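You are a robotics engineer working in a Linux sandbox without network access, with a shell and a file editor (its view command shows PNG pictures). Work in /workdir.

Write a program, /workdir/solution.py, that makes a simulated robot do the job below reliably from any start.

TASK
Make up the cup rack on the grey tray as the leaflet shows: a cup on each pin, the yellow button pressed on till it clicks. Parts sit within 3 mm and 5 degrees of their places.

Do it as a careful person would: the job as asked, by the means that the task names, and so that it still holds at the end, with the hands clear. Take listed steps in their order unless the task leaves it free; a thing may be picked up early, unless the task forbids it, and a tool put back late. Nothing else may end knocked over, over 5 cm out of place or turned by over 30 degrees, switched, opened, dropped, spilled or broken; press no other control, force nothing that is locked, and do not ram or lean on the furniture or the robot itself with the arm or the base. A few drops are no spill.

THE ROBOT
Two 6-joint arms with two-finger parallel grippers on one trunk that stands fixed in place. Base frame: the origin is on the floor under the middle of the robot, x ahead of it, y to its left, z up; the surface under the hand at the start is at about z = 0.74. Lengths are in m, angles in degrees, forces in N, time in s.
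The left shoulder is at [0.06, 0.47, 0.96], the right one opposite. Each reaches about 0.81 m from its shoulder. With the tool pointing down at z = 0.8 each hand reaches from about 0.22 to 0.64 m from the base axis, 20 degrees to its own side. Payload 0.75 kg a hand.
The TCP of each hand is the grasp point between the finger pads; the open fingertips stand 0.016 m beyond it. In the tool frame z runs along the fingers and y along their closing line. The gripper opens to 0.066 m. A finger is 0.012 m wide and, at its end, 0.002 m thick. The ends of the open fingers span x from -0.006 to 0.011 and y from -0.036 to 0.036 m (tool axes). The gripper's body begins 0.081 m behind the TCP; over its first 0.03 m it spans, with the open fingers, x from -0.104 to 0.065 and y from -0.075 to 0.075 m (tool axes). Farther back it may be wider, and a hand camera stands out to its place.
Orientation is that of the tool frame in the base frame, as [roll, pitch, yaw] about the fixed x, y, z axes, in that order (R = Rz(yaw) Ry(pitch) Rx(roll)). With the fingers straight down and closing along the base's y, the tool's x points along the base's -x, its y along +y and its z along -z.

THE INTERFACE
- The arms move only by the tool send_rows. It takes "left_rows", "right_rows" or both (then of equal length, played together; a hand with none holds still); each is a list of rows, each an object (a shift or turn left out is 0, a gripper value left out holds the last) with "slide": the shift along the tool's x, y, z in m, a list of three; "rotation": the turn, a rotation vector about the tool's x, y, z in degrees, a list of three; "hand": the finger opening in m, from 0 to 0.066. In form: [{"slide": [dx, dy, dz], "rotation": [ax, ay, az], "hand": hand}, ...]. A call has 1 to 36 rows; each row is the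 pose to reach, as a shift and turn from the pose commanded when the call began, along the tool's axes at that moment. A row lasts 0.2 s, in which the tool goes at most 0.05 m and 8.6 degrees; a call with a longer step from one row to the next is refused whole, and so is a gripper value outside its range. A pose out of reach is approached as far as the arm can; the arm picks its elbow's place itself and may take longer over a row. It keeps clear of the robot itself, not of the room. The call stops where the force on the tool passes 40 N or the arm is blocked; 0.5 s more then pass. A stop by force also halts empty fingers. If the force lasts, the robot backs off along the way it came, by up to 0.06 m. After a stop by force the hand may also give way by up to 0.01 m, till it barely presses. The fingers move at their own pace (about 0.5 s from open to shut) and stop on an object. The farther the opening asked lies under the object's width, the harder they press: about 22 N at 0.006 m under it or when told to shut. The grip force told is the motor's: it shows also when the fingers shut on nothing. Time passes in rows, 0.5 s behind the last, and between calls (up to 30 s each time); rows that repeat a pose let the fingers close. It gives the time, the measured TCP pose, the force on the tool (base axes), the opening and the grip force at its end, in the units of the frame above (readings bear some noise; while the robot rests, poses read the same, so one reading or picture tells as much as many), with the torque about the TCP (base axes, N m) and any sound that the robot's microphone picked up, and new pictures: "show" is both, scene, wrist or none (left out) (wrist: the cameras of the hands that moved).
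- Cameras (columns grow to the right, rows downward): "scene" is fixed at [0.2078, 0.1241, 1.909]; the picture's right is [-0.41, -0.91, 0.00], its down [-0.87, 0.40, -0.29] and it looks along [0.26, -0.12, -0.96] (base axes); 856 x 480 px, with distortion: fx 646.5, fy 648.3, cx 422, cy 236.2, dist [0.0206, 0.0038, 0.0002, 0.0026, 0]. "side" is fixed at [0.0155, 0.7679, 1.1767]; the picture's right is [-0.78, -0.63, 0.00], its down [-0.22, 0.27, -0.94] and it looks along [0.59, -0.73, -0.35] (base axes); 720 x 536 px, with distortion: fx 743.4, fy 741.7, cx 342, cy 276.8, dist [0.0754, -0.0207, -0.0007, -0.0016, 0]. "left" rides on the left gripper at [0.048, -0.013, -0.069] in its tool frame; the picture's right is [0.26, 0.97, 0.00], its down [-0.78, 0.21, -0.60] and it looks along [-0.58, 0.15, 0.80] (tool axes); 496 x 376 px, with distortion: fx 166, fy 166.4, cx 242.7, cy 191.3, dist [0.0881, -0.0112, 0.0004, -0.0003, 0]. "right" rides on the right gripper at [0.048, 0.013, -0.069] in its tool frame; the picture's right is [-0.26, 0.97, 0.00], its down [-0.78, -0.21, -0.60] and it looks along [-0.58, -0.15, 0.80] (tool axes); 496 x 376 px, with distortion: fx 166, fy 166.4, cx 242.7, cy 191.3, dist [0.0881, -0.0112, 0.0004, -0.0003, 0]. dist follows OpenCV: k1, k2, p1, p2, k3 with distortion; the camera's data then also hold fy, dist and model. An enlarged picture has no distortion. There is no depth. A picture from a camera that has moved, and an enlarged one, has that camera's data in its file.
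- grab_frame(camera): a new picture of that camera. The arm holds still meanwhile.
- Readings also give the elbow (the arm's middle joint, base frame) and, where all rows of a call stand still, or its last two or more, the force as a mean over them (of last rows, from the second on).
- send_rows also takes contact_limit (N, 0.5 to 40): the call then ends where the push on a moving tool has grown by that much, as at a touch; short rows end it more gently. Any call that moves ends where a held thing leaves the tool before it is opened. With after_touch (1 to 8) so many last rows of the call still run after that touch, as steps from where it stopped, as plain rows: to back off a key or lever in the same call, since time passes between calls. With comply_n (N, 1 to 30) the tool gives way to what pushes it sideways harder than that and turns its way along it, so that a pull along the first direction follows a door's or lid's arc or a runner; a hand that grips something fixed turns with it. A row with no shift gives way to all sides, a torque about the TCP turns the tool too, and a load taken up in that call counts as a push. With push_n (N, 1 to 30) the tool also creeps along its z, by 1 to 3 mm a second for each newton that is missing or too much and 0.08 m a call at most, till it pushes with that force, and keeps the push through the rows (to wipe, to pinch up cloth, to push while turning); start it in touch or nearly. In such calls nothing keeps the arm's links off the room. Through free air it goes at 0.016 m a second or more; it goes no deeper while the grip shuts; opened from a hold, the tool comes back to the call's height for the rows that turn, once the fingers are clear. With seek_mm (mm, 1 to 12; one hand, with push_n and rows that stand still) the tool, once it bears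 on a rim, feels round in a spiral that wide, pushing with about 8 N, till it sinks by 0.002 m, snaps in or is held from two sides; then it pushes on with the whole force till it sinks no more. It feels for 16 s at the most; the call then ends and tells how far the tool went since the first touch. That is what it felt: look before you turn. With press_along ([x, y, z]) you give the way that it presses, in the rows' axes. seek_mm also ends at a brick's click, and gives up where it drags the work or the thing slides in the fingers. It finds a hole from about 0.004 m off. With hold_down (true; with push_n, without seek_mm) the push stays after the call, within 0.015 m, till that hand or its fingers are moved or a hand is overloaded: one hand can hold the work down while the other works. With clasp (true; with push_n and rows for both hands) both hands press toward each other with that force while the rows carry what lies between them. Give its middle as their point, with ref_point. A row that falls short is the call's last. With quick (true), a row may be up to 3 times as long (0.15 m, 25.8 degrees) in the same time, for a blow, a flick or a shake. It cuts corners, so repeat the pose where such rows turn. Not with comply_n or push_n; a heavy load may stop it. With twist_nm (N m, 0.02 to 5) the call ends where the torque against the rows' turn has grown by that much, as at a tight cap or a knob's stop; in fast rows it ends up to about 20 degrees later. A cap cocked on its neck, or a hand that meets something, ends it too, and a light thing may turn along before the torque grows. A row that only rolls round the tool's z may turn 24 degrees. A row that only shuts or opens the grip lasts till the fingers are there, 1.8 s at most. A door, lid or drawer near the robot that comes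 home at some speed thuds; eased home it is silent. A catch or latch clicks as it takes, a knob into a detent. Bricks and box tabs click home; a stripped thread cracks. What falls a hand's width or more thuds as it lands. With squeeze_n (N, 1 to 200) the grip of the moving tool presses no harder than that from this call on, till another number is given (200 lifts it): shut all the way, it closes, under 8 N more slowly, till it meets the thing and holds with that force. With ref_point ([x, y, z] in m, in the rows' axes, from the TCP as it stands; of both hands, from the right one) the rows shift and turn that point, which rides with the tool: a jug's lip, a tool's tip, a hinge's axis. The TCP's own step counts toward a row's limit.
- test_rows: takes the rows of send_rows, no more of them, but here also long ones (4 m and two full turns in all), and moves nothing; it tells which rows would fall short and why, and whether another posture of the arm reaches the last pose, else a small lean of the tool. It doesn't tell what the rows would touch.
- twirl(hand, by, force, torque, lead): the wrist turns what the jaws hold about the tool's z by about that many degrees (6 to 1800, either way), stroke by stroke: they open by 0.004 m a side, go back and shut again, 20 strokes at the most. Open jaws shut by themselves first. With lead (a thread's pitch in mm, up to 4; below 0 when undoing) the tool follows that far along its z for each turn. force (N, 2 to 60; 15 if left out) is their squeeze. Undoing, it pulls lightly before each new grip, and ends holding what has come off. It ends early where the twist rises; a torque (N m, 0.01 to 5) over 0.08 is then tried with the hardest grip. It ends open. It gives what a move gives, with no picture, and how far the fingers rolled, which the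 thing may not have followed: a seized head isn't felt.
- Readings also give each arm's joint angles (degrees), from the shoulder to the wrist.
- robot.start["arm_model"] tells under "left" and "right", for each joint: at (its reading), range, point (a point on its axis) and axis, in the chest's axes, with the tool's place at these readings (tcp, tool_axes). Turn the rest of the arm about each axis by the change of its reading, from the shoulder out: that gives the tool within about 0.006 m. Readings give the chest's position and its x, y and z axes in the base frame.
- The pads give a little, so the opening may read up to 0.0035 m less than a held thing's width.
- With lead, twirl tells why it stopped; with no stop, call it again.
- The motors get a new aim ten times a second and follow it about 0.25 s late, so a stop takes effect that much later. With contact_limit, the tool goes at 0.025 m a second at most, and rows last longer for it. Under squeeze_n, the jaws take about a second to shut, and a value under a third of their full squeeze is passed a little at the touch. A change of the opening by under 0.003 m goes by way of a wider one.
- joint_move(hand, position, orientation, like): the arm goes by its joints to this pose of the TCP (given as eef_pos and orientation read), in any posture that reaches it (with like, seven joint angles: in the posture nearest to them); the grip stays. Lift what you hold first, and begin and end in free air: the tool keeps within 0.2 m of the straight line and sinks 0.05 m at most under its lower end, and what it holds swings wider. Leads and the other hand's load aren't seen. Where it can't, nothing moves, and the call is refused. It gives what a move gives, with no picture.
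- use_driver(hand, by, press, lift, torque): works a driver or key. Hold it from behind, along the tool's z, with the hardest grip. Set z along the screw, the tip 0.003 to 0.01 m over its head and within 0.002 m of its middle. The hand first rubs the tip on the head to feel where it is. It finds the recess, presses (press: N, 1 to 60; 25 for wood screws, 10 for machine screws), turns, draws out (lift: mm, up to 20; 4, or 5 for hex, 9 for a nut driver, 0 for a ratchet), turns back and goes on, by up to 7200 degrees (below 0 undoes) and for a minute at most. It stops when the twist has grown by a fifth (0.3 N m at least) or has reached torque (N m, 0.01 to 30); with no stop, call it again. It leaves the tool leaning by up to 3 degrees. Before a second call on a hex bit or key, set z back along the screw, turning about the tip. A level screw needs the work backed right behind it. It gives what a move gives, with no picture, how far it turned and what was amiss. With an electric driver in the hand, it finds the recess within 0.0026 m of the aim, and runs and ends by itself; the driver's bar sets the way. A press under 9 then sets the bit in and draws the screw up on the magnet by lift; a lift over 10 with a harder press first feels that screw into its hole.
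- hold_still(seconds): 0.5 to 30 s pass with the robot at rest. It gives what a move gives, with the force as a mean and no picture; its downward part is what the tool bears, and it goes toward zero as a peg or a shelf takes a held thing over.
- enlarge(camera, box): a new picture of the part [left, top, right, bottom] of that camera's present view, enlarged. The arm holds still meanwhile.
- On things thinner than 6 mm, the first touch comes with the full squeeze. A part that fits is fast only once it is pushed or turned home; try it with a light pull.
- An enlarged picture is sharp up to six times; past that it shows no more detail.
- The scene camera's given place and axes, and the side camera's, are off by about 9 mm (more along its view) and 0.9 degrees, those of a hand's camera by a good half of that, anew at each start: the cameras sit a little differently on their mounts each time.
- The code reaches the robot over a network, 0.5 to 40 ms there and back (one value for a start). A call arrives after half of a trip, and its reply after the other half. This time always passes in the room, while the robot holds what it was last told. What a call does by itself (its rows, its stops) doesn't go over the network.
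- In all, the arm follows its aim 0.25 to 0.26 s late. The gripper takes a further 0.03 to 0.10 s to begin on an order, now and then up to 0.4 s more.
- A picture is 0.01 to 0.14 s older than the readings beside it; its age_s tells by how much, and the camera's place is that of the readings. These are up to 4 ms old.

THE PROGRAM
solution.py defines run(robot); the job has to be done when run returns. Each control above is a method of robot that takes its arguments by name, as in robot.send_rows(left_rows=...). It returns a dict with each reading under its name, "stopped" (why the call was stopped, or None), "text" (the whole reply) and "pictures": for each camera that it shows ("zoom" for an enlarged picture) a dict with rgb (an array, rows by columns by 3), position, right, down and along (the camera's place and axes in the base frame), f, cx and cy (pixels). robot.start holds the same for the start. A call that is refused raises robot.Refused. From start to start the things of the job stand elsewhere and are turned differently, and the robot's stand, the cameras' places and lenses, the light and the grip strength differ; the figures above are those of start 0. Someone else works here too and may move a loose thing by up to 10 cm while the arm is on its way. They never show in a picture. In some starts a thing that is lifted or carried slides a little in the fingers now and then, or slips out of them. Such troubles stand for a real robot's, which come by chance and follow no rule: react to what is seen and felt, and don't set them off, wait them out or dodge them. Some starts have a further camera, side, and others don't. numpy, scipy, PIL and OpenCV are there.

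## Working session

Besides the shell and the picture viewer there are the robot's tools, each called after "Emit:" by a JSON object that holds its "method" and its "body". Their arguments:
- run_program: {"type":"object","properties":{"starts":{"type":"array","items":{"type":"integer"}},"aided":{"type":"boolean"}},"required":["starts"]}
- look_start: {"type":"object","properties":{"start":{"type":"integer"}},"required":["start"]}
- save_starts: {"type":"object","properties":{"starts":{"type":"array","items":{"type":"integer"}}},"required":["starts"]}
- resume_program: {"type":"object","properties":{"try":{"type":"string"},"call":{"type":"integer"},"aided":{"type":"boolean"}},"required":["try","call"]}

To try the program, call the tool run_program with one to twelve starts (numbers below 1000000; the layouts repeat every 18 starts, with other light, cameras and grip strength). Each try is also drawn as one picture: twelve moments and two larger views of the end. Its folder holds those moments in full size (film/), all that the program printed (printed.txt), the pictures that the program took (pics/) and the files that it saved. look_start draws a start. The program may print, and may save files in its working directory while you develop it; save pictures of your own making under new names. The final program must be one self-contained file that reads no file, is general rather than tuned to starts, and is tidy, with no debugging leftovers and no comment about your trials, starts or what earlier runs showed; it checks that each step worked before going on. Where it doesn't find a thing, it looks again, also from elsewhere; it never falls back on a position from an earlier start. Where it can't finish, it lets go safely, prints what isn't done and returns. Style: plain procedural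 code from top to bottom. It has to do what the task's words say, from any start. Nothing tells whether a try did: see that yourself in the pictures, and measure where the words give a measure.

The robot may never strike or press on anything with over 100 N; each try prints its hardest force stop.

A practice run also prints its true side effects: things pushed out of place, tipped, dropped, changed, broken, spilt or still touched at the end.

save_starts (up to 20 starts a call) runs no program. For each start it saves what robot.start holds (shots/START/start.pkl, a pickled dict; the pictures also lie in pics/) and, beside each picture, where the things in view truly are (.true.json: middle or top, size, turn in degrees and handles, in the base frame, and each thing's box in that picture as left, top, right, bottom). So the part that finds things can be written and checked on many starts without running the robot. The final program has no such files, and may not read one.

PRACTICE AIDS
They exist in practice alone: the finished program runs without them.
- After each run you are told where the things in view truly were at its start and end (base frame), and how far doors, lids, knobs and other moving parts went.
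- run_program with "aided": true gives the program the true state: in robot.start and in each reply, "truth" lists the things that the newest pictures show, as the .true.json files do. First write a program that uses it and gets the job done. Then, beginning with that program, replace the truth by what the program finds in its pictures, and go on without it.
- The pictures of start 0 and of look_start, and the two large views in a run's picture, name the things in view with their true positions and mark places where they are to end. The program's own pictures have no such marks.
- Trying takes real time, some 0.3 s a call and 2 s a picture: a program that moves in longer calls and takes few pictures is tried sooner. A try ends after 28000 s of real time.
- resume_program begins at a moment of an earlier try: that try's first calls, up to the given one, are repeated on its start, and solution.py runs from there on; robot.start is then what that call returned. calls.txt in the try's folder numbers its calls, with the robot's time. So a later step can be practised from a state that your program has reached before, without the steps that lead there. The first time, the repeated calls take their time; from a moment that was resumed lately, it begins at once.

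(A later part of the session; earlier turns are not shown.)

```bash
cd /workdir && cat src/h_handle.py
```

```text
# ---------------------------------------------------------------- taking and setting down

def corners_of(name, frame=None):
    corners = np.vstack([part["corners"] for part in SHAPES[BODIES[name]["kind"]]["solids"]])
    return carry(where(name) if frame is None else frame, corners)


def miss(hand, goal, point):
    """How far a point of the hand is from where it would be with the hand at the goal."""
    return carry(where(hand), point) - carry(goal, point)


def steer(robot, hand, goal, point, within, height=2 * MM, tries=4):
    """Corrects the hand till a point of it is sideways within that distance of its goal."""
    for _ in range(tries):
        error = miss(hand, goal, point)
        if length(error[:2]) < within and abs(error[2]) < height:
            return True
        glide(robot, hand, raised(goal, error[2] * (abs(error[2]) < height)), 0.012)
    return length(miss(hand, goal, point)[:2]) < within


def upright_like(frame, yaw):
    return pose(frame[:3, 3], turn("z", yaw))


def holding(hand, kind):
    return abs(READING[hand + "_grip_width"] / MM - PARTS[kind]["width"] - 1) < 6


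def see_load(hand, views, wide=False):
    """Finds how the held part lies in the fingers."""
    name = ARMS[hand]["holds"]
    kind = BODIES[name]["kind"]
    spread = slack((6, 1, 6), (4, 12, 4)) if wide else slack((2, 0.6, 2), (1.5, 4, 1.5))
    before = BODIES[name]["pose"]
    share = overall(locate(views, [name], {name: slack_about(name, where(hand) @ pad(kind), spread)}, 0.72)[0])
    if share < 0.5:
        BODIES[name]["pose"] = before
    return share >= 0.5 or not wide and see_load(hand, views, True)


def see_part(robot, hand, name, give):
    """Looks at a standing part with a hand's camera; tells whether it is there."""
    bar = BODIES[name]["kind"] == "bar"
    views = hand_views(robot, hand, None if bar else corners_of(name))
    matches = sight(hand, views, name, slack((give, give, 0), (0, 0, 0.4 * give * bar)))
    return name in matches and matches[name][1] > 0.5


def approach(robot, plan, opening):
    """Brings the open hand to its planned pose on a part, looking twice; tells whether the part is there."""
    hand, name, grip = plan["hand"], plan["name"], plan["grip"]
    kind = BODIES[name]["kind"]
    back, middle = stand_off(kind, plan["height"]), pad(kind)[:3, 3]
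    attach(name, BODIES[name]["parent"], upright_like(where(name), heading(where(name)[:3, 0]) * (kind == "bar")))
    if not park(robot, HANDS[hand == "left"]) or not travel(robot, hand, where(name) @ grip @ back, opening):
        return False
    if not see_part(robot, hand, name, 4):
        return False
    joints = joints_for(hand, where(name) @ grip)
    if leeway(hand, joints) < -5 or clearance(hand, joints[None], opening, [name])[0] < -MM:
        return False
    steer(robot, hand, where(name) @ grip @ twist(0.8 * untwist(back)), middle, 3 * MM, 4 * MM)
    glide(robot, hand, where(name) @ grip @ pose((0, 0, -11 * MM)))
    if not see_part(robot, hand, name, 1.5):
        glide(robot, hand, where(hand) @ back)
        return False
    steer(robot, hand, where(name) @ grip @ pose((0, 0, -6 * MM * ("end" in plan))), middle, 1.3 * MM, 1.5 * MM)
    return True


def pick(robot, plan):
    """Takes a part as planned and lifts it; gives the seat that it came from, if it is in the hand."""
    hand, name = plan["hand"], plan["name"]
    kind = BODIES[name]["kind"]
    if not approach(robot, plan, PARTS[kind]["opening"] * MM):
        return None
    resting, home = where(name), (BODIES[name]["parent"], BODIES[name]["pose"])
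    set_grip(robot, hand, 0)
    if holding(hand, kind):
        attach(name, hand)
        ARMS[hand]["holds"] = name
        start = where(hand)
        if kind == "bar":
            BODIES[name]["pose"], start = inverse(plan["hold"]), resting @ plan["tip"] @ plan["hold"]
            ARMS[hand]["bears"] = 2
            glide(robot, hand, start, free=False)
        ARMS[hand]["bears"] = PARTS[kind]["weight"]
        any(glide(robot, hand, raised(start, 0.032), 0.008) for _ in range(3))
        if holding(hand, kind):
            return home
        attach(name, home[0], resting)
    let_go(robot, hand, plan)
    return None


def slide_bar(robot, plan):
    """Draws the bar over the table with the fingertips in two of its holes."""
    hand = plan["hand"]
    if not approach(robot, plan, OPEN):
        return False
    glide(robot, hand, where("bar") @ plan["grip"], 0.005, free=False)
    ARMS[hand]["bears"] = -4
    glide(robot, hand, where("bar") @ plan["grip"], 0.005, free=False)
    attach("bar", hand)
    glide(robot, hand, plan["end"] @ plan["grip"], 0.008, free=False)
    attach("bar", None, pose((*where("bar")[:2, 3], TABLE), turn("z", heading(where("bar")[:3, 0]))))
    ARMS[hand]["bears"] = 0
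    glide(robot, hand, raised(where(hand), 0.015), 0.008, free=False)
    glide(robot, hand, where(hand) @ pose((0, 0, -0.035)))
    return see_part(robot, hand, "bar", 8)


def seat_pose(seat):
    parent, local = seat
    return local if parent is None else where(parent) @ local


def over_seat(hand, seat, yaw, height):
    """The hand's pose that has its load upright at a height over a seat."""
    load = BODIES[ARMS[hand]["holds"]]
    frame = seat_pose(seat)
    return raised(frame if load["kind"] == "bar" else upright_like(frame, yaw), height) @ inverse(load["pose"])


def height_over(name, seat):
    return where(name)[2, 3] - seat_pose(seat)[2, 3]


def depth_of(kind, seat):
    """How far a part goes down into or onto a seat."""
    return PARTS[kind]["depth"] * MM if seat[0] else 0


def off_seat(name, seat):
    """How far a part is from its seat: the bar by the height of its ends, the others by their feet."""
    if name == "bar":
        return np.abs(carry(inverse(seat_pose(seat)) @ where(name), [(0, -0.17, 0), (0, 0.17, 0)])[:, 2]).max()
    return length(where(name)[:3, 3] - seat_pose(seat)[:3, 3])


def look_over(robot, hand, seat):
    """Finds the held part in the hand and the hand over the seat; tells whether the seat is there."""
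    name = ARMS[hand]["holds"]
    kind = BODIES[name]["kind"]
    around = carry(seat_pose(seat), [(x, y, depth_of(kind, seat)) for x in (-0.03, 0.03) for y in (-0.03, 0.03)])
    views = hand_views(robot, hand, None if kind == "bar" else np.vstack([around, where(name)[:3, 3]]))
    see_load(hand, views)
    bearers = lineage(seat[0])
    matches = sight(hand, views, bearers[-1] if bearers else None, slack((1.5, 1.5, 0), (0, 0, 0.5)))
    return not bearers or overall({name: matches.get(name, (0, 0)) for name in bearers}) > 0.5


def centre(robot, hand, seat, yaw):
    """Brings the held part, by sight, to just over the mouth of its seat; tells whether it is there."""
    name = ARMS[hand]["holds"]
    kind = BODIES[name]["kind"]
    within = PARTS[kind]["within"] * MM if seat[0] else 4 * MM
    for height, allowed in ((12 * MM, 3 * within), (4 * MM, within)):
        if not holding(hand, kind) or not look_over(robot, hand, seat):
            return False
        steer(robot, hand, over_seat(hand, seat, yaw, depth_of(kind, seat) + height), BODIES[name]["pose"][:3, 3],
              allowed, max(height / 3, 2 * MM), 5)
    return True


def lower(robot, hand, seat, yaw):
    """Brings the held part down into or onto its seat, right home; tells whether it is seen to be there."""
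    name = ARMS[hand]["holds"]
    kind = BODIES[name]["kind"]
    depth, blind = depth_of(kind, seat), 0
    for _ in range(6):
        if not centre(robot, hand, seat, yaw):
            blind += 1
        else:
            glide(robot, hand, over_seat(hand, seat, yaw, max(depth - 11 * MM, -2 * MM)), 0.005, free=False)
            if height_over(name, seat) < max(depth - 5 * MM, 4 * MM):
                if depth > 20 * MM:
                    glide(robot, hand, over_seat(hand, seat, yaw, 4 * MM), 0.01, free=False)
                ARMS[hand]["bears"] = PARTS[kind]["rests"]
                glide(robot, hand, over_seat(hand, seat, yaw, -3 * MM), 0.004, free=False)
                look_over(robot, hand, seat)
                if off_seat(name, seat) < 6 * MM and holding(hand, kind):
                    return True
        if not holding(hand, kind):
            break
        ARMS[hand]["bears"] = PARTS[kind]["weight"]
        glide(robot, hand, raised(where(hand), depth + (14 + 20 * blind) * MM - height_over(name, seat)), 0.008)
        if blind > 1:
            break
    return False


def press(robot, hand, seat):
    """Pushes the held button down, harder and harder, till it clicks; tells whether it did."""
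    goal = shifted(where(hand), seat_pose(seat)[:3, 3] - where("button")[:3, 3] - 2 * MM * UP)
    for push in range(3, 22, 3):
        if not clicked():
            ARMS[hand]["bears"] = -push
            glide(robot, hand, goal, 0.005, free=False)
    return clicked()


def clicked():
    return bool(SOUNDS) and SOUNDS[-1] != "pop"


def let_go(robot, hand, plan):
    """Takes the load off the arm, opens the fingers by stages, so that nothing is jolted, and backs off."""
    kind = BODIES[plan["name"]]["kind"]
    if abs(ARMS[hand]["bears"]) > 4:
        ARMS[hand]["bears"] = 0
        glide(robot, hand, where(hand), 0.008, free=False)
    width = READING[hand + "_grip_width"]
    for opening in (width - 2 * MM, width + 2 * MM, width + 6 * MM) if holding(hand, kind) else ():
        set_grip(robot, hand, opening)
    set_grip(robot, hand, (PARTS[kind]["opening"] - 3) * MM)
    ARMS[hand].update(holds=None, bears=0)
    glide(robot, hand, where(hand) @ stand_off(kind, plan["height"]), 0.012)


def put(robot, plan, seat, yaw):
    """Carries the held part to a seat and sets it there, still held; tells whether that worked."""
    hand, name = plan["hand"], plan["name"]
    kind = BODIES[name]["kind"]
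    for _ in range(4):
        if not holding(hand, kind):
            break
        see_load(hand, hand_views(robot, hand))
        if travel(robot, hand, over_seat(hand, seat, yaw, depth_of(kind, seat) + 24 * MM)):
            return lower(robot, hand, seat, yaw)
    return False


def is_seated(robot, hand, name, seat):
    """Looks whether a part that was let go lies as it should; if not, it counts as loose where it is."""
    views = hand_views(robot, hand, None if name == "bar" else corners_of(name))
    matches = sight(hand, views, name, slack((1.5, 1.5, 4), (1, 1, 0.5)))
    if name in matches and matches[name][1] > 0.5 and off_seat(name, seat) > 4 * MM:
        attach(name, None)
        return False
    if seat[0]:
        attach(name, seat[0], seat_pose(seat))
    else:
        attach(name, None, pose((*where(name)[:2, 3], TABLE), turn("z", heading(where(name)[:3, 0]))))
    return True


def move_part(robot, plan, seat):
    """Takes a part to a seat, or else back to where it came from; tells whether it got to the seat."""
    hand, name = plan["hand"], plan["name"]
    home = pick(robot, plan)
    if not home:
        return False
    SOUNDS.clear()
    done = put(robot, plan, seat, plan["turn"]) and (name != "button" or not seat[0] or press(robot, hand, seat))
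    if not done and holding(hand, BODIES[name]["kind"]):
        seat = home
        put(robot, plan, home, 0)
    if not holding(hand, BODIES[name]["kind"]):
        attach(name, None, NOWHERE)
        let_go(robot, hand, plan)
        return False
    attach(name, seat[0], seat_pose(seat))
    let_go(robot, hand, plan)
    return is_seated(robot, hand, name, seat) and done
```

```bash
cd /workdir && cat src/a_geometry.py src/b_shapes.py
```

```text
"""Makes up the cup rack: bar into the tray, button onto its stud, five pins, five cups.

Every part is found by fitting the edges of its shape to the pictures. Lengths are in metres
and angles in degrees, but the shapes of the parts are written down in millimetres.
"""
from collections import Counter
from operator import itemgetter

import cv2
import numpy as np
from scipy.linalg import block_diag
from scipy.spatial import ConvexHull
from scipy.spatial.transform import Rotation

MM = 0.001
TABLE = 0.74
UP = np.array([0.0, 0.0, 1.0])
HANDS = ("left", "right")
RANDOM = np.random.default_rng(0)


# ---------------------------------------------------------------- poses

def pose(place=(0, 0, 0), axes=np.eye(3)):
    """A 4 x 4 pose, or a stack of them."""
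    out = np.zeros(np.broadcast_shapes(np.shape(place)[:-1], np.shape(axes)[:-2]) + (4, 4))
    out[..., :3, :3], out[..., :3, 3], out[..., 3, 3] = axes, place, 1
    return out


def turn(order, *angles):
    angles = np.stack(np.broadcast_arrays(*angles), -1)
    turns = Rotation.from_euler(order, angles.reshape(-1, len(order)), degrees=True)
    return turns.as_matrix().reshape(angles.shape[:-1] + (3, 3))


def inverse(frame):
    return np.linalg.inv(frame)


def carry(frame, points):
    """Points of a frame in the frame's parent; a stack of frames gives a stack of point sets."""
    place = frame[:3, 3] if frame.ndim == 2 else frame[..., None, :3, 3]
    return np.asarray(points) @ frame[..., :3, :3].swapaxes(-1, -2) + place


def shifted(frame, shift):
    return pose(frame[..., :3, 3] + shift, frame[..., :3, :3])


def raised(frame, height):
    return shifted(frame, height * UP)


def twist(step):
    """The pose for a shift and a rotation vector in radians."""
    axes = Rotation.from_rotvec(step[..., 3:].reshape(-1, 3)).as_matrix()
    return pose(step[..., :3], axes.reshape(step.shape[:-1] + (3, 3)))


def untwist(frame):
    turns = Rotation.from_matrix(frame[..., :3, :3].reshape(-1, 3, 3)).as_rotvec()
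    return np.concatenate([frame[..., :3, 3], turns.reshape(frame.shape[:-2] + (3,))], -1)


def length(vectors):
    return np.linalg.norm(vectors, axis=-1)


def unit(vectors):
    return vectors / (length(vectors)[..., None] + 1e-12)


def tilt(frame):
    return np.degrees(np.arccos(np.clip(frame[2, 2], -1, 1)))


def heading(vector):
    return np.degrees(np.arctan2(vector[1], vector[0]))


def wrapped(angle):
    return (angle + 180) % 360 - 180


# ---------------------------------------------------------------- shapes
# A shape has solids (convex, they hide things and are kept clear of) and edges. A row of the
# edges holds: point, direction, the normals of the two faces that meet there, the direction
# of the brighter side (zero where that depends on the light), weight and sample spacing.

def solid(corners):
    corners = np.asarray(corners, float) * MM
    hull = ConvexHull(corners)
    middle = (corners.min(0) + corners.max(0)) / 2
    return {"planes": np.unique(hull.equations.round(6), axis=0), "corners": corners[hull.vertices],
            "middle": middle, "radius": length(corners - middle).max()}


def box(xs, ys, zs):
    return solid([(x, y, z) for x in xs for y in ys for z in zs])


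def ring(count):
    angles = (np.arange(count) + 0.5) * 2 * np.pi / count
    return np.c_[np.cos(angles), np.sin(angles), np.zeros(count)]


def drum(*profile):
    return solid(np.vstack([radius * ring(16) + z * UP for radius, z in profile]))


def edge_rows(points, *columns):
    count = len(points)
    return np.hstack([points] + [np.broadcast_to(column, (count, np.shape(column)[-1])) for column in columns])


def line(start, end, face, other=None, bright=(0, 0, 0), weight=1.0, spacing=3.0):
    start, end = np.array(start, float), np.array(end, float)
    count = max(2, round(length(end - start) / spacing))
    points = start + (np.arange(count)[:, None] + 0.5) / count * (end - start)
    return edge_rows(points * MM, unit(end - start), face, face if other is None else other, bright,
                     [weight], [length(end - start) / count * MM])


def circle(middle, radius, face=(0, 1), other=(0, 1), bright=(0, 0), weight=1.0, count=32):
    """A level circle; the faces and the brighter side are given as (outward, upward)."""
    out = ring(count)
    return edge_rows((np.array(middle) + radius * out) * MM, np.cross(UP, out),
                     *[unit(a * out + b * UP) for a, b in (face, other, bright)],
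                     [weight], [2 * np.pi * radius / count * MM])


def block_edges(half_x, half_y, height, contrast, foot_weight):
    rows = []
    for normal, along, reach, half in (((1, 0, 0), (0, 1, 0), half_x, half_y), ((0, 1, 0), (1, 0, 0), half_y, half_x)):
        for sign in (1, -1):
            out, run = sign * np.array(normal), half * np.array(along)
            top = out * reach + height * UP
            rows.append(line(top - run, top + run, UP, out, bright=-out if contrast > 0 else (0, 0, 0)))
            rows.append(line(out * reach - run, out * reach + run, out, bright=-contrast * (out - UP),
                             weight=foot_weight))
    for x in (1, -1):
        for y in (1, -1):
            rows.append(line((x * half_x, y * half_y, 0), (x * half_x, y * half_y, height), (x, 0, 0), (0, y, 0),
                             weight=0.5))
    return rows


def shape(solids, edges, flanks=()):
    """Flanks are the (radius, z, radius, z) of round faces, whose outlines depend on the view."""
    edges = np.vstack(list(edges) + [np.zeros((0, 17))])
    return {"solids": solids, "edges": edges[edges[:, 15] > 0], "flanks": flanks}


def tray_shape():
    solids = [box((-65, 65), (-185, 185), (0, 15.6))]
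    edges = block_edges(64.5, 184.5, 15.5, 1, 0)
    edges = [rows * np.r_[np.ones(15), 0.5, 1] for rows in edges]
    label = [(-60, -80, 16.3), (-44, -80, 16.3), (-44, 20, 16.3), (-60, 20, 16.3)]
    for start, end in zip(label, label[1:] + label[:1]):
        edges.append(line(start, end, UP, bright=np.cross(UP, unit(np.subtract(end, start))), spacing=2))
    for y in (1, -1):
        solids.append(box((-26, 26), (y * 100, y * 176), (16, 20)))
        solids.append(solid([(x, y * b, z) for x in (-26, 26)
                             for b, z in ((176, 16), (176, 42), (174, 42), (171, 38), (171, 16))]))
        edges.append(line((-26, y * 176, 42), (26, y * 176, 42), UP, (0, y, 0), spacing=2))
        for x in (1, -1):
            solids.append(solid([(x * a, y * b, z) for b in (100, 171)
                                 for a, z in ((26, 16), (26, 42), (24, 42), (21, 38), (21, 16))]))
            edges.append(line((x * 26, y * 100, 42), (x * 26, y * 171, 42), UP, (x, 0, 0), spacing=2))
            edges.append(line((x * 21, y * 100, 38), (x * 21, y * 171, 38), (-x, 0, 0), bright=UP, weight=0.5))
            for b in (100, 176):
                edges.append(line((x * 26, y * b, 17), (x * 26, y * b, 41), (x, 0, 0), (0, y * np.sign(b - 150), 0),
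                                  spacing=2))
            edges.append(circle((x * 52.5, y * 172.5, 16.8), 1.7, bright=(1, 0), weight=2, count=8))
    edges.append(circle((*STUD, 18), 9, weight=0.5))
    return shape(solids, edges)


def bar_shape():
    holes = [circle((0, y, 18), 6.4, bright=(1, 0)) for y in HOLES]
    return shape([box((-20, 20), (-170, 170), (0, 18))], block_edges(20, 170, 18, -1, 0.15) + holes)


def block_shape():
    return shape([box((-52, 52), (-82, 82), (0, 30))], block_edges(52, 82, 30, 1, 0.6))


def pin_shape():
    solids = [drum((6, 0), (6, 54)), drum((12.5, 17), (12.5, 23), (11.5, 24)), drum((15, 54), (15, 58)),
              drum((8, 58), (8, 131), (7, 139), (4.8, 143))]
    edges = [circle((0, 0, 131), 8, (1, 0), (1, 0), (0, -1), weight=2),
             circle((0, 0, 143), 4.8, (0, 1), (1, 0.55), count=16),
             circle((0, 0, 58), 15, (0, 1), (1, 0), count=48), circle((0, 0, 54), 15, (1, 0), (0, -1), count=48),
             circle((0, 0, 17), 12.5, (1, 0), (0, -1), count=40)]
    flanks = [(8, 60, 8, 130), (8, 131, 7, 139), (7, 139, 4.8, 143), (6, 26, 6, 46), (12.5, 17, 12.5, 23),
              (15, 54, 15, 58)]
    return shape(solids, edges, flanks)


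def cup_shape():
    bands = [(20.5, 68.5, 19.9, 87.5), (21.2, 50, 20.8, 61), (21.9, 32.5, 21.6, 43), (23.1, 4, 22.8, 25)]
    edges = [circle((0, 0, 88), 19.7, (0, 1), (1, 0), count=48), circle((0, 0, 87.2), 9.9, bright=(1, 0), count=24),
             circle((0, 0, 0.4), 20.8, (1, -0.2), (1, -0.2), count=48)]
    return shape([drum((19.8, 88), (22.5, 4), (20.8, 0))], edges, bands)


def button_shape():
    edges = [circle((0, 0, 0), 13, (1, 0), (1, 0), count=40), circle((0, 0, 15.7), 11.6, count=40),
             circle((0, 0, 14), 13, (-1, 0.5), (-1, 0.5), count=40)]
    return shape([drum((13, 0), (13, 14), (11.5, 16))], edges, [(13, 1, 13, 14)])


def leaflet_shape():
    corners = np.array([(0, -210, 1), (0, 210, 1), (142, 210, 262), (142, -210, 262)])
    face = np.array([-0.87, 0, 0.5])
    edges = [line(start, end, face, bright=np.cross(unit(end - start), face), weight=0.3 if start[0] + end[0] > 200 else 1,
                  spacing=8) for start, end in zip(corners, np.roll(corners, -1, 0))]
    return shape([solid([*corners, (170, -210, 0), (170, 210, 0)])], edges)


def finger_shape(side):
    """One finger in the tool's axes, with the plane of its pad at y = 0."""
    def section(back, front, inner, outer, z):
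        return [(x, side * y, z) for x in (back, front) for y in (inner, outer)]
    knuckle = section(-22.4, 23.2, 6.2, 27.7, -50)
    edges = [line((8.3, side * 2.8, 16), (17.8, side * 18.8, -26), (1, 0, 0), bright=(0, side, 0), spacing=1),
             line((-1.5, side * 0.9, 16), (-15, side * 4.3, -26), (0, -side, 0), bright=(-1, 0, 0), spacing=1),
             line((-1.5, side * 0.9, 16), (8.3, side * 0.9, 16), (0, -side, 0), bright=UP, spacing=0.5)]
    return shape([solid(section(-1.5, 8.3, 0.9, 2.8, 16) + knuckle), solid(knuckle + section(-22, 22, 8, 30, -80))],
                 edges)


def palm_shape(side):
    return shape([box((-21, 21), (-78, 78), (-110, -79)), box((-32, 32), (-78, 78), (-112, -102)),
                  box((-42, 22), (-25, 25), (-215, -110)), box((-125, -40), (-30, 30), (-152, -103)),
                  box((20, 68), (-13 * side - 13, -13 * side + 13), (-101, -75))], [])


HOLES = (-140, -70, 0, 70, 140)
STUD = (-46.2, 105)
SOCKETS = ((30, -60), (30, 0), (30, 60), (-30, -30), (-30, 30))
SHAPES = {"tray": tray_shape(), "bar": bar_shape(), "block": block_shape(), "pin": pin_shape(),
          "cup": cup_shape(), "button": button_shape(), "finger+": finger_shape(1), "finger-": finger_shape(-1),
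          "left": palm_shape(1), "right": palm_shape(-1), "leaflet": leaflet_shape(),
          "forearm": shape([box((-21, 21), (-52, 30), (-105, 18)), box((-20, 20), (-24, 24), (-260, -105))], []),
          "full rack": shape([box((-22, 22), (-162, 162), (38, 167))], []),
          "stand": shape([box((-300, 180), (-620, 620), (0, 100))], [])}
```

```bash
cd /workdir && cat src/c_fit.py
```

```text
# ---------------------------------------------------------------- fitting shapes to pictures
# BODIES holds everything that has a pose: parts, hands, fingers and cameras. A body's pose
# is given in the frame of its parent, or in the room's if it has none.

BODIES = {}


def add_body(name, kind, frame, parent=None):
    BODIES[name] = {"kind": kind, "pose": frame, "parent": parent}


def lineage(name):
    return [] if name is None else [name] + lineage(BODIES[name]["parent"])


def where(name):
    body = BODIES[name]
    return body["pose"] if body["parent"] is None else where(body["parent"]) @ body["pose"]


def attach(name, parent, frame=None):
    """Lets a body ride on another, from the pose in the room that it has or is given."""
    frame = where(name) if frame is None else frame
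    BODIES[name].update(parent=parent, pose=frame if parent is None else inverse(where(parent)) @ frame)


def with_riders(name):
    return [other for other in BODIES if name in lineage(other)]


def named(kind):
    return [name for name, body in BODIES.items() if body["kind"] == kind]


def camera_pose(picture):
    left, _, right = np.linalg.svd(np.c_[picture["right"], picture["down"], picture["along"]])
    return pose(picture["position"], left @ right)


def make_view(picture, camera):
    """A picture made ready for fitting; camera names the body that took it."""
    image = cv2.GaussianBlur(picture["rgb"].astype(np.float32), (0, 0), 0.7)
    image *= 110 / max(np.percentile(image, 80), 25)
    return {"image": image, "camera": camera, "size": np.array(image.shape[1::-1]),
            "f": np.array([picture["f"], picture.get("fy", picture["f"])]),
            "centre": np.array([picture["cx"], picture["cy"]]), "dist": picture.get("dist", np.zeros(5))}


def project(view, points):
    """Pixels of points given in the camera's frame; far outside for those that it cannot see."""
    flat = points[..., :2] / np.maximum(points[..., 2:], 1e-4)
    x, y = flat[..., 0], flat[..., 1]
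    r2 = np.minimum(x * x + y * y, 4.0)
    k1, k2, p1, p2, k3 = view["dist"]
    bent = flat * (1 + r2 * (k1 + r2 * (k2 + r2 * k3)))[..., None]
    bent += np.stack([2 * p1 * x * y + p2 * (r2 + 2 * x * x), p1 * (r2 + 2 * y * y) + 2 * p2 * x * y], -1) \
        * (r2 < 4.0)[..., None]
    return np.clip(bent * view["f"] + view["centre"], -9999, 9999)


def in_picture(view, pixels, border=3):
    return ((pixels > border) & (pixels < view["size"] - 1 - border)).all(-1)


def colours(image, pixels):
    flat = pixels.reshape(-1, 2).astype(np.float32)
    flat = np.vstack([flat, np.zeros((-len(flat) % 512, 2), np.float32)]).reshape(-1, 512, 2)
    found = cv2.remap(image, flat, None, cv2.INTER_LINEAR, borderMode=cv2.BORDER_REPLICATE)
    return found.reshape(-1, *image.shape[2:])[:pixels.size // 2].reshape(pixels.shape[:-1] + image.shape[2:])


def edges_seen_from(kind, eye):
    """The edges of a shape that face an eye, outlines included, in the shape's frame."""
    form = SHAPES[kind]
    rows = [form["edges"]]
    reach = max(length(eye[:2]), 1e-6)
    for r0, z0, r1, z1 in form["flanks"]:
        slope = (r0 - r1) / (z1 - z0)
        cosine = (r0 * MM - slope * (eye[2] - z0 * MM)) / reach
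        if abs(cosine) < 0.95:
            for sign in (1, -1):
                angle = np.arctan2(eye[1], eye[0]) + sign * np.arccos(cosine)
                out = np.array([np.cos(angle), np.sin(angle), 0])
                rows.append(line(r0 * out + z0 * UP, r1 * out + z1 * UP, unit(eye), spacing=2))
    rows = np.vstack(rows)
    toward = unit(eye - rows[:, :3])
    return rows[np.maximum((toward * rows[:, 6:9]).sum(1), (toward * rows[:, 9:12]).sum(1)) > 0.08]


def hidden(camera, points, owner):
    """Which points of the room lie behind some body, or within a hair of the outline of another."""
    out = np.zeros(len(points), bool)
    eye = where(camera)[:3, 3]
    for name, body in BODIES.items():
        if body["kind"] not in SHAPES or name == BODIES[camera]["parent"]:
            continue
        into = inverse(where(name))
        start = carry(into, eye)
        rays = carry(into, points) - start
        span = length(rays)
        grow = -0.4 * MM if name == owner else 1.5 * MM if name[:4] in ("left", "righ") else 0.3 * MM
        short = 1 - (0 if name == owner else 2.5 * MM) / span
        for part in SHAPES[body["kind"]]["solids"]:
            along = np.clip(rays @ (part["middle"] - start) / span ** 2, 0, 1)
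            near = np.flatnonzero(~out & (length(start + along[:, None] * rays - part["middle"])
                                          < part["radius"] + 2 * MM))
            if len(near) == 0:
                continue
            planes = part["planes"]
            rate = rays[near] @ planes[:, :3].T
            rate[rate == 0] = 1e-12
            cross = (grow - planes[:, 3] - planes[:, :3] @ start) / rate
            enter = np.where(rate < 0, cross, 0).max(1)
            leave = np.where(rate > 0, cross, 1).min(1)
            out[near] = enter < np.minimum(leave, short[near])
    return out


def samples(view, name):
    """The edge rows of a body that a view should show, thinned to one in about three pixels."""
    frame, camera = where(name), where(view["camera"])
    rows = edges_seen_from(BODIES[name]["kind"], carry(inverse(frame), camera[:3, 3]))
    into = inverse(camera) @ frame
    pixels = project(view, carry(into, rows[:, :3]))
    apart = length(project(view, carry(into, rows[:, :3] + rows[:, 3:6] * rows[:, 16:])) - pixels)
    stride = np.clip(np.floor(3 / (apart + 1e-6)), 1, 4)
    rows[:, 15] *= np.minimum(apart * stride / 3, 1.5)
    rows = rows[in_picture(view, pixels) & (np.arange(len(rows)) % stride == 0)]
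    return rows[~hidden(view["camera"], carry(frame, rows[:, :3]), name)]


def in_image(view, into, rows):
    """Camera points, pixels, unit normals and the side that should be brighter, for edge rows."""
    points = carry(into, rows[:, :3])
    pixels = project(view, points)
    along = unit(project(view, points + 2e-4 * rows[:, 3:6] @ into[:3, :3].T) - pixels)
    normals = np.c_[-along[:, 1], along[:, 0]]
    brighter = project(view, points + 2e-4 * rows[:, 12:15] @ into[:3, :3].T) - pixels
    return points, pixels, normals, np.sign((brighter * normals).sum(1))


def find_edges(view, pixels, normals, signs, reach):
    """How far along each normal the likeliest edge lies, and how clear it is (0 to 1)."""
    count = int(np.ceil(reach * 1.5)) + 2
    steps = np.arange(-count, count + 1)
    along = np.c_[normals[:, 1], -normals[:, 0]]
    grid = pixels[:, None] + steps[:, None] * normals[:, None]
    profile = sum(colours(view["image"], grid + side * along[:, None]) for side in (-1, 0, 1)) / 3
    slope = (profile[:, 2:] - profile[:, :-2]) / 2
    strength = length(slope) / np.sqrt(3) * np.sqrt(60 / (profile[:, 1:-1].mean(2) + 10))
    inner = strength[:, 1:-1]
    peak = (inner >= strength[:, :-2]) & (inner > strength[:, 2:])
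    peak &= slope[:, 1:-1].sum(2) * signs[:, None] >= 0
    clear = np.clip(inner - 0.7, 0, None)
    clear = peak * clear / (clear + 2.5)
    best = (clear * np.exp(-0.5 * (steps[2:-2] / reach) ** 2)).argmax(1)
    index = np.arange(len(best))
    before, at, after = (strength[index, best + k] for k in range(3))
    offset = steps[2:-2][best] + np.clip(0.5 * (before - after) / np.minimum(before - 2 * at + after, -1e-6), -1, 1)
    return offset, clear[index, best] * in_picture(view, pixels + offset[:, None] * normals, 2)


def slack(shift, angle):
    """How far a pose may be off, as a covariance: mm and degrees, one figure or one for each axis."""
    return np.diag((np.r_[np.broadcast_to(shift, 3) * MM, np.radians(np.broadcast_to(angle, 3))] + 1e-6) ** 2)


def slack_about(name, frame, spread):
    """A body's slack, where it is known for shifts and turns in another frame of the room."""
    local = inverse(frame) @ where(name)
    back = local[:3, :3].T
    change = np.block([[back, back @ np.cross(np.eye(3), local[:3, 3]).T], [np.zeros((3, 3)), back]])
    return change @ spread @ change.T


def edge_terms(view, name, rows, target, normals, free):
    """The pixel errors of a body's edges and how they change with the poses of the free bodies."""
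    camera = where(view["camera"])
    room = carry(where(name), rows[:, :3])
    points = carry(inverse(camera), room)
    pull = normals * view["f"] / points[:, 2:]
    pull = np.c_[pull, -(pull * points[:, :2]).sum(1) / points[:, 2]] @ camera[:3, :3].T
    jacobian = np.zeros((len(rows), 6 * len(free)))
    for k, body in enumerate(free):
        sign = (body in lineage(name)) - (body in lineage(view["camera"]))
        if sign:
            frame = where(body)
            jacobian[:, 6 * k:6 * k + 6] = sign * np.c_[pull @ frame[:3, :3],
                                                        np.cross(room - frame[:3, 3], pull) @ frame[:3, :3]]
    return ((project(view, points) - target) * normals).sum(1), jacobian


def fit(views, names, free, reaches=(4, 3, 2, 1.5, 1.5), anchors=None):
    """Moves the free bodies, within their slack, till the edges of the named ones match the views.

    Gives for each named body the weight of its edges that should show and the share that was found,
    and the slack that remains for the first free body.
    """
    anchors = {name: (anchors or {}).get(name, BODIES[name]["pose"]) for name in free}
    hessian = stiffness = np.linalg.inv(block_diag(*free.values())) if free else np.eye(6)
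    for number, reach in enumerate(reaches):
        if number % 3 == 0:
            sets = [(view, name, samples(view, name)) for view in views for name in names]
            sets = [entry for entry in sets if len(entry[2])]
        found = []
        for view, name, rows in sets:
            _, pixels, normals, signs = in_image(view, inverse(where(view["camera"])) @ where(name), rows)
            offset, clear = find_edges(view, pixels, normals, signs, reach)
            found.append((view, name, rows, pixels + offset[:, None] * normals, normals, clear))
        for _ in range(2 if free else 0):
            hessian = stiffness.copy()
            gradient = stiffness @ np.concatenate([untwist(inverse(anchors[n]) @ BODIES[n]["pose"]) for n in free])
            for view, name, rows, target, normals, clear in found:
                error, jacobian = edge_terms(view, name, rows, target, normals, free)
                weight = 0.5 * rows[:, 15] * clear / (1 + (error / (0.6 * reach)) ** 2) ** 2 / max(0.5 * reach, 1)
                hessian += jacobian.T @ (jacobian * weight[:, None])
                gradient += jacobian.T @ (weight * error)
            for name, step in zip(free, np.linalg.solve(hessian, -gradient).reshape(-1, 6)):
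                BODIES[name]["pose"] = BODIES[name]["pose"] @ twist(step)
    totals = {name: np.zeros(2) for name in names}
    for view, name, rows, target, normals, clear in found:
        error = edge_terms(view, name, rows, target, normals, {})[0]
        totals[name] += rows[:, 15].sum(), rows[:, 15] @ (np.minimum(2 * clear, 1) * np.exp(-(error / 1.3) ** 2))
    matches = {name: (shown, matched / max(shown, 1e-6)) for name, (shown, matched) in totals.items()}
    return matches, np.linalg.inv(hessian)[:6, :6]


def overall(matches):
    shown, share = np.reshape(list(matches.values()), (-1, 2)).T
    return np.sqrt(shown) @ share / (np.sqrt(shown).sum() + 0.2)


def edge_maps(view, blur):
    """For each of twelve directions, how near a clear edge lies that brightens that way."""
    if ("maps", blur) not in view:
        image = view["image"]
        across, down = (cv2.Sobel(image, -1, *order, scale=1 / 8) for order in ((1, 0), (0, 1)))
        size = np.sqrt((across ** 2 + down ** 2).mean(2) * 60 / (image.mean(2) + 10))
        angle = np.arctan2(down.sum(2), across.sum(2))
        clear = np.clip(size - 0.9, 0, None)
        clear = clear / (clear + 2.5) * (size / (cv2.dilate(size, np.ones((3, 3))) + 1e-6)) ** 2
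        disc = cv2.getStructuringElement(cv2.MORPH_ELLIPSE, (2 * blur - 1, 2 * blur - 1))
        maps = np.array([cv2.GaussianBlur(cv2.dilate(clear * np.clip(np.cos(angle - k * np.pi / 6), 0, 1) ** 8, disc),
                                          (0, 0), 0.5 * blur) for k in range(12)], np.float32)
        view["maps", blur] = np.concatenate([maps, np.maximum(maps, np.roll(maps, 6, 0))])
    return view["maps", blur]


def edge_scores(view, pixels, normals, signs, weights, blur):
    """The mean edge match of each set of pixels; the last axis but one runs along a set."""
    normals = normals * np.where(signs < 0, -1, 1)[..., None]
    layer = np.round(np.arctan2(normals[..., 1], normals[..., 0]) * 6 / np.pi).astype(int) % 12 + 12 * (signs == 0)
    spots = np.clip(np.round(pixels).astype(int), 0, view["size"] - 1)
    match = edge_maps(view, blur)[layer, spots[..., 1], spots[..., 0]] * in_picture(view, pixels, 1)
    return (match * weights).sum(-1) / weights.sum(-1)


def search(view, names, body, spread, count, tries):
    """The likeliest distinct poses of a body that may be off by the given slack."""
    camera, frame = inverse(where(view["camera"])), where(body)
    sets = [(name, samples(view, name)) for name in names]
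    seen = [in_image(view, camera @ where(name), rows) + (rows[:, 15],) for name, rows in sets if len(rows)]
    if not seen:
        return []
    columns = [np.concatenate(column) for column in zip(*seen)]
    points, first, normals, signs, weights = (column[::len(column) // 200 + 1] for column in columns)
    root = np.linalg.cholesky(spread).T

    def rate(steps, blur):
        moves = twist(steps @ root)
        moves = camera @ frame @ (inverse(moves) if body in lineage(view["camera"]) else moves) @ inverse(camera @ frame)
        pixels = project(view, carry(moves.astype(np.float32), points.astype(np.float32)))
        return edge_scores(view, pixels, normals, signs, weights, blur) - 0.002 * (steps ** 2).sum(1), pixels

    shift = np.median(length(rate(RANDOM.normal(size=(30, 6)), 2)[1] - first))
    blur = 2 if shift < 7 else 4
    steps = RANDOM.normal(size=(tries, 6)) * RANDOM.choice((0.6, 1, 1.5), (tries, 1))
    scores, pixels = map(np.concatenate, zip(*[rate(part, blur) for part in np.array_split(steps, tries // 1000 + 1)]))
    seeds = []
    for _ in range(3 * count):
        top = scores.argmax()
        step = steps[top]
        scores[length(pixels[:, ::8] - pixels[top, ::8]).mean(1) < 1.5 * blur] = -1
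        for size, sharp in ((0.4, blur), (0.2, 2), (0.1, 2)):
            near = step + np.vstack([np.zeros(6), size * RANDOM.normal(size=(120, 6))])
            rating, spots = rate(near, sharp)
            step = near[rating.argmax()]
        seeds.append((rating.max(), step, spots[rating.argmax()]))
    best = []
    for _, step, spots in sorted(seeds, key=lambda seed: -seed[0]):
        if all(length(spots - other).mean() > 2 for _, other in best):
            best.append((BODIES[body]["pose"] @ twist(step @ root), spots))
    return [frame for frame, _ in best[:count]]


def locate(views, names, free, enough=0.7, count=2, tries=2000, stray=None):
    """Like fit, but where that matches poorly, the first free body and a stray one are sought farther off."""
    anchors = {name: BODIES[name]["pose"] for name in free}
    first = next(iter(free))
    strays = [name for name in names if stray in lineage(name)]

    def put(poses):
        for name, frame in poses.items():
            BODIES[name]["pose"] = frame

    def attempt(poses):
        put(poses)
        matches, left = fit(views, names, free, anchors=anchors)
        steps = {name: untwist(inverse(anchors[name]) @ BODIES[name]["pose"]) for name in (first, stray) if name in free}
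        cost = sum(0.002 * step @ np.linalg.solve(free[name], step) for name, step in steps.items())
        return {"rating": overall(matches) - cost, "matches": matches, "left": left,
                "poses": {name: BODIES[name]["pose"] for name in free}}

    def seek(body, shown, poses):
        put(poses)
        return [attempt({**poses, body: seed}) for seed in search(views[0], shown, body, free[body], count, tries)]

    results = [attempt(anchors)]
    if results[0]["rating"] < enough:
        results += seek(first, names, anchors)
    if strays and overall({name: max(results, key=itemgetter("rating"))["matches"][name] for name in strays}) < 0.7:
        results.sort(key=lambda result: -overall({n: m for n, m in result["matches"].items() if n not in strays}))
        results += seek(stray, strays, {**results[0]["poses"], stray: anchors[stray]})
    best = max(results, key=itemgetter("rating"))
    put(best["poses"])
    return best["matches"], best["left"]
```

```bash
cd /workdir && cat src/d_arms.py src/e_look.py
```

```text
# ---------------------------------------------------------------- the arms
# A hand is not quite where it is read. For each arm a Kalman filter learns, from the hand's own
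# pictures, 24 numbers: the room's shift, six joint offsets, the hand's shift, and a local rest.
# The joints also trail their aims, by a learnt amount that depends on the way that they last moved.

SHOULDER = {"left": np.array([0.06, 0.47, 0.96]), "right": np.array([0.06, -0.47, 0.96])}
UPPER_ARM, FOREARM, HAND_LENGTH, CRANK = 0.30594, 0.3, 0.1997, 11.31
LOWEST = np.array([-150, -75, 23, -150, 12, -165])
HIGHEST = np.array([150, 67.5, 165, 150, 121, 165])
PLAY = np.array([0.22, 0.75, 0.33, 0.15, 0.22, 0.3])
GIVE = np.array([1.3, 0.23, 0.3, 1.6, 1.8, 3.0])
MIDDLE = pose((0.5, 0, TABLE))
LOCAL = slack(1.5, 0.35)
OPEN = 0.066
READING = {}
SOUNDS = []
ARMS = {}


def arm_chain(hand, joints):
    """The elbow, the wrist and the tool's pose for joint angles."""
    swing, lift, bend, *wrist_angles = np.moveaxis(joints, -1, 0)
    elbow = SHOULDER[hand] + UPPER_ARM * turn("ZY", swing, lift + CRANK)[..., 2]
    forearm = turn("ZY", swing, lift + bend)
    wrist = elbow + FOREARM * forearm[..., 2]
    axes = forearm @ turn("ZYZ", *wrist_angles)
    return elbow, wrist, pose(wrist + HAND_LENGTH * axes[..., 2], axes)


def arm_joints(hand, frame):
    """The joint angles for a tool's pose; beyond reach the elbow comes out straight."""
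    wrist = frame[..., :3, 3] - HAND_LENGTH * frame[..., :3, 2] - SHOULDER[hand]
    swing = np.degrees(np.arctan2(wrist[..., 1], wrist[..., 0]))
    bend = np.arccos(np.clip((length(wrist) ** 2 - UPPER_ARM ** 2 - FOREARM ** 2) / (2 * UPPER_ARM * FOREARM), -1, 1))
    upper = np.degrees(np.arctan2(length(wrist[..., :2]), wrist[..., 2])
                       - np.arctan2(FOREARM * np.sin(bend), UPPER_ARM + FOREARM * np.cos(bend)))
    rest = turn("ZY", swing, upper + np.degrees(bend)).swapaxes(-1, -2) @ frame[..., :3, :3]
    wrist_angles = np.degrees([np.arctan2(rest[..., 1, 2], rest[..., 0, 2]), np.arccos(np.clip(rest[..., 2, 2], -1, 1)),
                               np.arctan2(rest[..., 2, 1], -rest[..., 2, 0])])
    return np.stack([swing, upper - CRANK, np.degrees(bend) + CRANK, *wrist_angles], -1)


def error_parts(errors):
    return (MIDDLE @ twist(errors[..., :6]) @ inverse(MIDDLE), errors[..., 6:12],
            twist(errors[..., 12:18] + errors[..., 18:]))


def true_pose(hand, joints, errors=None):
    room, offsets, mount = error_parts(ARMS[hand]["errors"] if errors is None else errors)
    return room @ arm_chain(hand, joints + offsets)[2] @ mount


def joints_for(hand, frame):
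    """What the joints have to read for the hand to be truly at a pose."""
    room, offsets, mount = error_parts(ARMS[hand]["errors"])
    return arm_joints(hand, inverse(room) @ frame @ inverse(mount)) - offsets


def leeway(hand, joints):
    """How many degrees the joints are from the nearest limit, or from a stretched elbow."""
    room = np.minimum(joints - LOWEST, HIGHEST - joints).min(-1)
    return np.minimum(room, joints[..., 2] + ARMS[hand]["errors"][8] - LOWEST[2])


def sensitivity(hand, joints):
    """How the hand's pose changes with each of the 24 errors."""
    moved = true_pose(hand, joints, ARMS[hand]["errors"] + 1e-4 * np.eye(24))
    return untwist(inverse(true_pose(hand, joints)) @ moved).T / 1e-4


def hand_slack(hand, doubt):
    rates = sensitivity(hand, ARMS[hand]["joints"])
    return rates @ doubt @ rates.T


def learn(hand, seen, left):
    """Takes in that the hand was seen at a pose, with that slack left."""
    arm = ARMS[hand]
    before = hand_slack(hand, arm["doubt"])
    gain = arm["doubt"] @ sensitivity(hand, arm["joints"]).T @ np.linalg.inv(before)
    for _ in range(3):
        arm["errors"] = arm["errors"] + gain @ untwist(inverse(true_pose(hand, arm["joints"])) @ seen)
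    arm["doubt"] = arm["doubt"] - gain @ (before - left) @ gain.T
    BODIES[hand]["pose"] = true_pose(hand, arm["joints"])


def loosen(hand, share):
    """Forgets a share of the local error, as the arm moves on or its load changes."""
    arm = ARMS[hand]
    keep = np.r_[np.ones(18), np.full(6, 1 - share)]
    arm["errors"] = arm["errors"] * keep
    arm["doubt"] = arm["doubt"] * np.outer(keep, keep) + block_diag(np.zeros((18, 18)), (1 - (1 - share) ** 2) * LOCAL)


def read_pose(hand):
    return pose(READING[hand + "_eef_pos"], turn("xyz", *READING[hand + "_orientation"]))


def take(reply):
    """Notes the readings of a reply."""
    READING.update(reply)
    SOUNDS.extend(word for word in str(reply.get("heard")).replace(",", " ").split() if word in ("snap", "click", "pop"))
    for hand, arm in ARMS.items():
        joints = arm_joints(hand, read_pose(hand))
        loosen(hand, 1 - np.exp(-np.abs(joints - arm["joints"]).max() / 25))
        arm["joints"] = joints
        BODIES[hand]["pose"] = true_pose(hand, joints)
        for finger, side in (("+", 1), ("-", -1)):
            BODIES[hand + finger]["pose"] = pose((0, side * READING[hand + "_grip_width"] / 2, 0))
    return reply


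def set_up_arms(robot):
    READING.update(robot.start)
    for hand in HANDS:
        frame = read_pose(hand)
        ARMS[hand] = {"joints": arm_joints(hand, frame), "aim": frame, "errors": np.zeros(24), "holds": None, "bears": 0,
                      "lag": np.array([0, 0.55, 0, 0, 0.22, 0]), "way": np.zeros(6), "camera found": False,
                      "doubt": block_diag(slack((12, 12, 3), (0.3, 0.3, 0.8)), np.diag([1, 4, 6, 9, 9, 9]),
                                          slack(1.5, 0.6), LOCAL)}
        add_body(hand, hand, frame)
        add_body(hand + " camera", None, inverse(frame) @ camera_pose(robot.start["pictures"][hand]), hand)
        for finger in "+-":
            add_body(hand + finger, "finger" + finger, pose(), hand)
        rates = sensitivity(hand, np.array([0, 30, 70, 0, 60, 0]))[:3] * (np.arange(24) // 6 == 1)
        doubt = ARMS[hand]["doubt"]
        doubt -= doubt @ rates.T @ np.linalg.solve(rates @ doubt @ rates.T + (9 * MM) ** 2 * np.eye(3), rates @ doubt)
        ARMS[hand]["first doubt"] = doubt
    take(robot.start)


def sag(hand, joints):
    """How far the joints give way under the weight that the hand is to bear; below zero it presses down."""
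    heights = arm_chain(hand, joints + 0.01 * np.eye(7, 6))[2][:, 2, 3]
    return GIVE * ARMS[hand]["bears"] * (heights[6] - heights[:6]) / np.radians(0.01)


def aim_for(hand, joints, way):
    """What the joints have to aim at to come to rest at some angles, each moving its own way."""
    give = sag(hand, joints)
    return joints - ARMS[hand]["lag"] + way * (PLAY + 0.33 * np.abs(give)) - 1.1 * give


def send(robot, hand, aims, width=None, **options):
    """Plays the aims as rows; tells whether they all ran."""
    arm = ARMS[hand]
    for first in range(0, len(aims), 36):
        part = aims[first:first + 36]
        rows = [{"slide": step[:3].tolist(), "rotation": np.degrees(step[3:]).tolist()}
                for step in untwist(inverse(arm["aim"]) @ part)]
        if width is not None:
            rows = [dict(row, hand=float(np.clip(width, 0, OPEN))) for row in rows]
        reply = take(robot.send_rows(**{hand + "_rows": rows}, **options))
        arm["aim"] = part[-1]
        if reply["stopped"]:
            arm["way"] = np.eye(6)[1]
            arm["aim"] = arm_chain(hand, aim_for(hand, arm["joints"], arm["way"]))[2]
            return False
    return True


def follow(robot, hand, path, pace=0.04, width=None, free=True, **options):
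    """Goes through a list of joint angles; `free` says that the hand ends in free air.

    A shoulder stalls if it is to lift a heavy load fast, so it is given only a small angle a row then.
    """
    arm = ARMS[hand]
    climb, pace = (0.5, min(pace, 0.025)) if arm["bears"] > 1 else (2.5, pace)
    here, way, aims = arm["joints"], arm["way"], [arm_joints(hand, arm["aim"])]
    for joints in path:
        way_before, way = way, np.where(np.abs(joints - here) > 0.04, np.sign(joints - here), way)
        for stop, stride in [(here, 0.03)] * bool((way != way_before)[1:3].any()) + [(joints, pace)]:
            goal = aim_for(hand, stop, way)
            ends = arm_chain(hand, np.linspace(aims[-1], goal, 21))[2]
            sizes = untwist(inverse(ends[:-1]) @ ends[1:])
            count = 20 * max(length(sizes[:, :3]).max() / stride, length(sizes[:, 3:]).max() / min(0.13, 4 * stride))
            count = max(count, (aims[-1][1] - goal[1]) / climb)
            aims += list(np.linspace(aims[-1], goal, int(count) + 2)[1:])
        here = joints
    if pace > 0.02:
        rows = len(aims) - 1 - min(len(aims) - 1, 2) * np.array([0.68, 0.44, 0.26, 0.13, 0.05, 0])
        aims[max(len(aims) - 2, 1):] = np.transpose([np.interp(rows, range(len(aims)), a) for a in np.transpose(aims)])
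    before = arm["joints"]
    if not send(robot, hand, arm_chain(hand, np.array(aims[1:] + [goal]))[2], width, **options):
        return False
    arm["way"] = way
    short = arm["joints"] - here
    if arm["bears"] > 3 and short[1] > 0.9:
        arm["way"] = np.r_[way[0], 0, way[2:]]
        send(robot, hand, arm_chain(hand, np.linspace(goal, aim_for(hand, arm["joints"], arm["way"]), 5)[1:])[2])
        return False
    if free:
        arm["lag"] = arm["lag"] + np.where(np.abs(arm["joints"] - before) > 0.3, 0.7, 0.5) * short
    return True


def straight(hand, start, goal, spacing):
    """Joint angles along the straight line between two poses of the hand."""
    step = untwist(inverse(start) @ goal)
    count = int(max(length(step[:3]) / spacing, length(step[3:]) / 0.07)) + 1
    return joints_for(hand, start @ twist(np.linspace(0, 1, count + 1)[1:, None] * step))


def glide(robot, hand, goal, pace=0.015, **options):
    return follow(robot, hand, straight(hand, where(hand), goal, max(0.8 * pace, 0.008)), pace, **options)


def set_grip(robot, hand, width, **options):
    send(robot, hand, np.array([ARMS[hand]["aim"]] * 2), width, **options)
    return READING[hand + "_grip_width"]


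def tool_axes(azimuth, lean, roll=0):
    """The fingers point down, leaning toward the azimuth, with the camera underneath."""
    return turn("ZXY", azimuth, roll, 180 - np.asarray(lean))


def bearing(hand, place):
    return heading(np.asarray(place) - SHOULDER[hand])


# ---------------------------------------------------------------- looking with a hand's camera

NOWHERE = pose((0, 0, -9))


def zoomed(robot, camera, view, points, least=2.0, most=3.0):
    """An enlarged view of the part of a view in which the given points of the room lie."""
    pixels = project(view, carry(inverse(where(view["camera"])), points))
    pixels = np.clip(pixels, 0, view["size"])
    half = view["size"] / np.clip((view["size"] / (np.ptp(pixels, axis=0) + 16)).min(), least, most) / 2
    middle = np.clip((pixels.min(0) + pixels.max(0)) / 2, half, view["size"] - half)
    corners = [int(round(value)) for value in (*(middle - half), *(middle + half))]
    return make_view(take(robot.enlarge(camera=camera, box=corners))["pictures"]["zoom"], view["camera"])


def hand_views(robot, hand, points=None):
    views = [make_view(take(robot.grab_frame(camera=hand))["pictures"][hand], hand + " camera")]
    if points is not None:
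        views.append(zoomed(robot, hand, views[0], points))
    return views


def fit_camera_to_fingers(view, hand):
    """Finds how the camera sits on the hand from the outline of the open fingers."""
    fingers = [hand + "+", hand + "-"]
    view = dict(view, image=np.maximum(view["image"], np.percentile(view["image"], 24, axis=(0, 1)).astype(np.float32)))
    return overall(locate([view], fingers, {hand + " camera": slack(4.5, 0.4)}, 0.93, 4, 10000)[0])


def lost(name):
    """A thing whose place isn't known is kept far under the floor."""
    return where(name)[2, 3] < 0


def standing():
    """The things whose place is known, that are not part of the robot and not in a hand."""
    return [name for name in BODIES if BODIES[name]["kind"] in SHAPES and lineage(name)[-1] not in HANDS and not lost(name)]


def in_sight(view):
    """The parts that a view should show well enough to go by, each with the slack that it has."""
    slacks = {}
    for name in standing():
        if name not in ("leaflet", "stand") and samples(view, name)[:, 15].sum() > 6:
            give = 0.3 if BODIES[name]["parent"] else 0.8 if name == "tray" else 1.5
            slacks[name] = slack((give, give, 0), (0, 0, 0.3 * give))
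    return slacks


def sight(hand, views, stray=None, spread=None):
    """Finds the hand's true pose among the things around it; a stray one may be off by `spread`.

    Gives how well each thing matched, or nothing where the hand wasn't found.
    """
    arm, slacks = ARMS[hand], in_sight(views[0])
    if sum(samples(view, name)[:, 15].sum() for view in views for name in slacks) < 60:
        return {}
    before = {name: BODIES[name]["pose"] for name in [hand, *slacks]}
    if stray in slacks:
        slacks[stray] = spread
    for doubt in (arm["doubt"], arm["doubt"] + arm["first doubt"]):
        free = {hand: hand_slack(hand, doubt) + slack(0.3, 0.08), **slacks}
        wide = np.trace(free[hand][:3, :3]) > (9 * MM) ** 2
        matches, left = locate(views, list(slacks), free, *((0.85, 4, 16000) if wide else (0.7, 2, 3000)), stray)
        worst = min(matches, key=lambda name: matches[name][1] - 0.3 * (name == stray))
        rest = {name: match for name, match in matches.items() if name != worst}
        if overall(matches) > 0.6 or overall(rest) > 0.68 and sum(shown for shown, _ in rest.values()) > 60:
            arm["doubt"] = doubt
            learn(hand, where(hand), left + slack(0.2, 0.05))
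            if matches[worst][1] < 0.45:
                BODIES[worst]["pose"] = before[worst]
            return matches
        for name in before:
            BODIES[name]["pose"] = before[name]
    return {}
```

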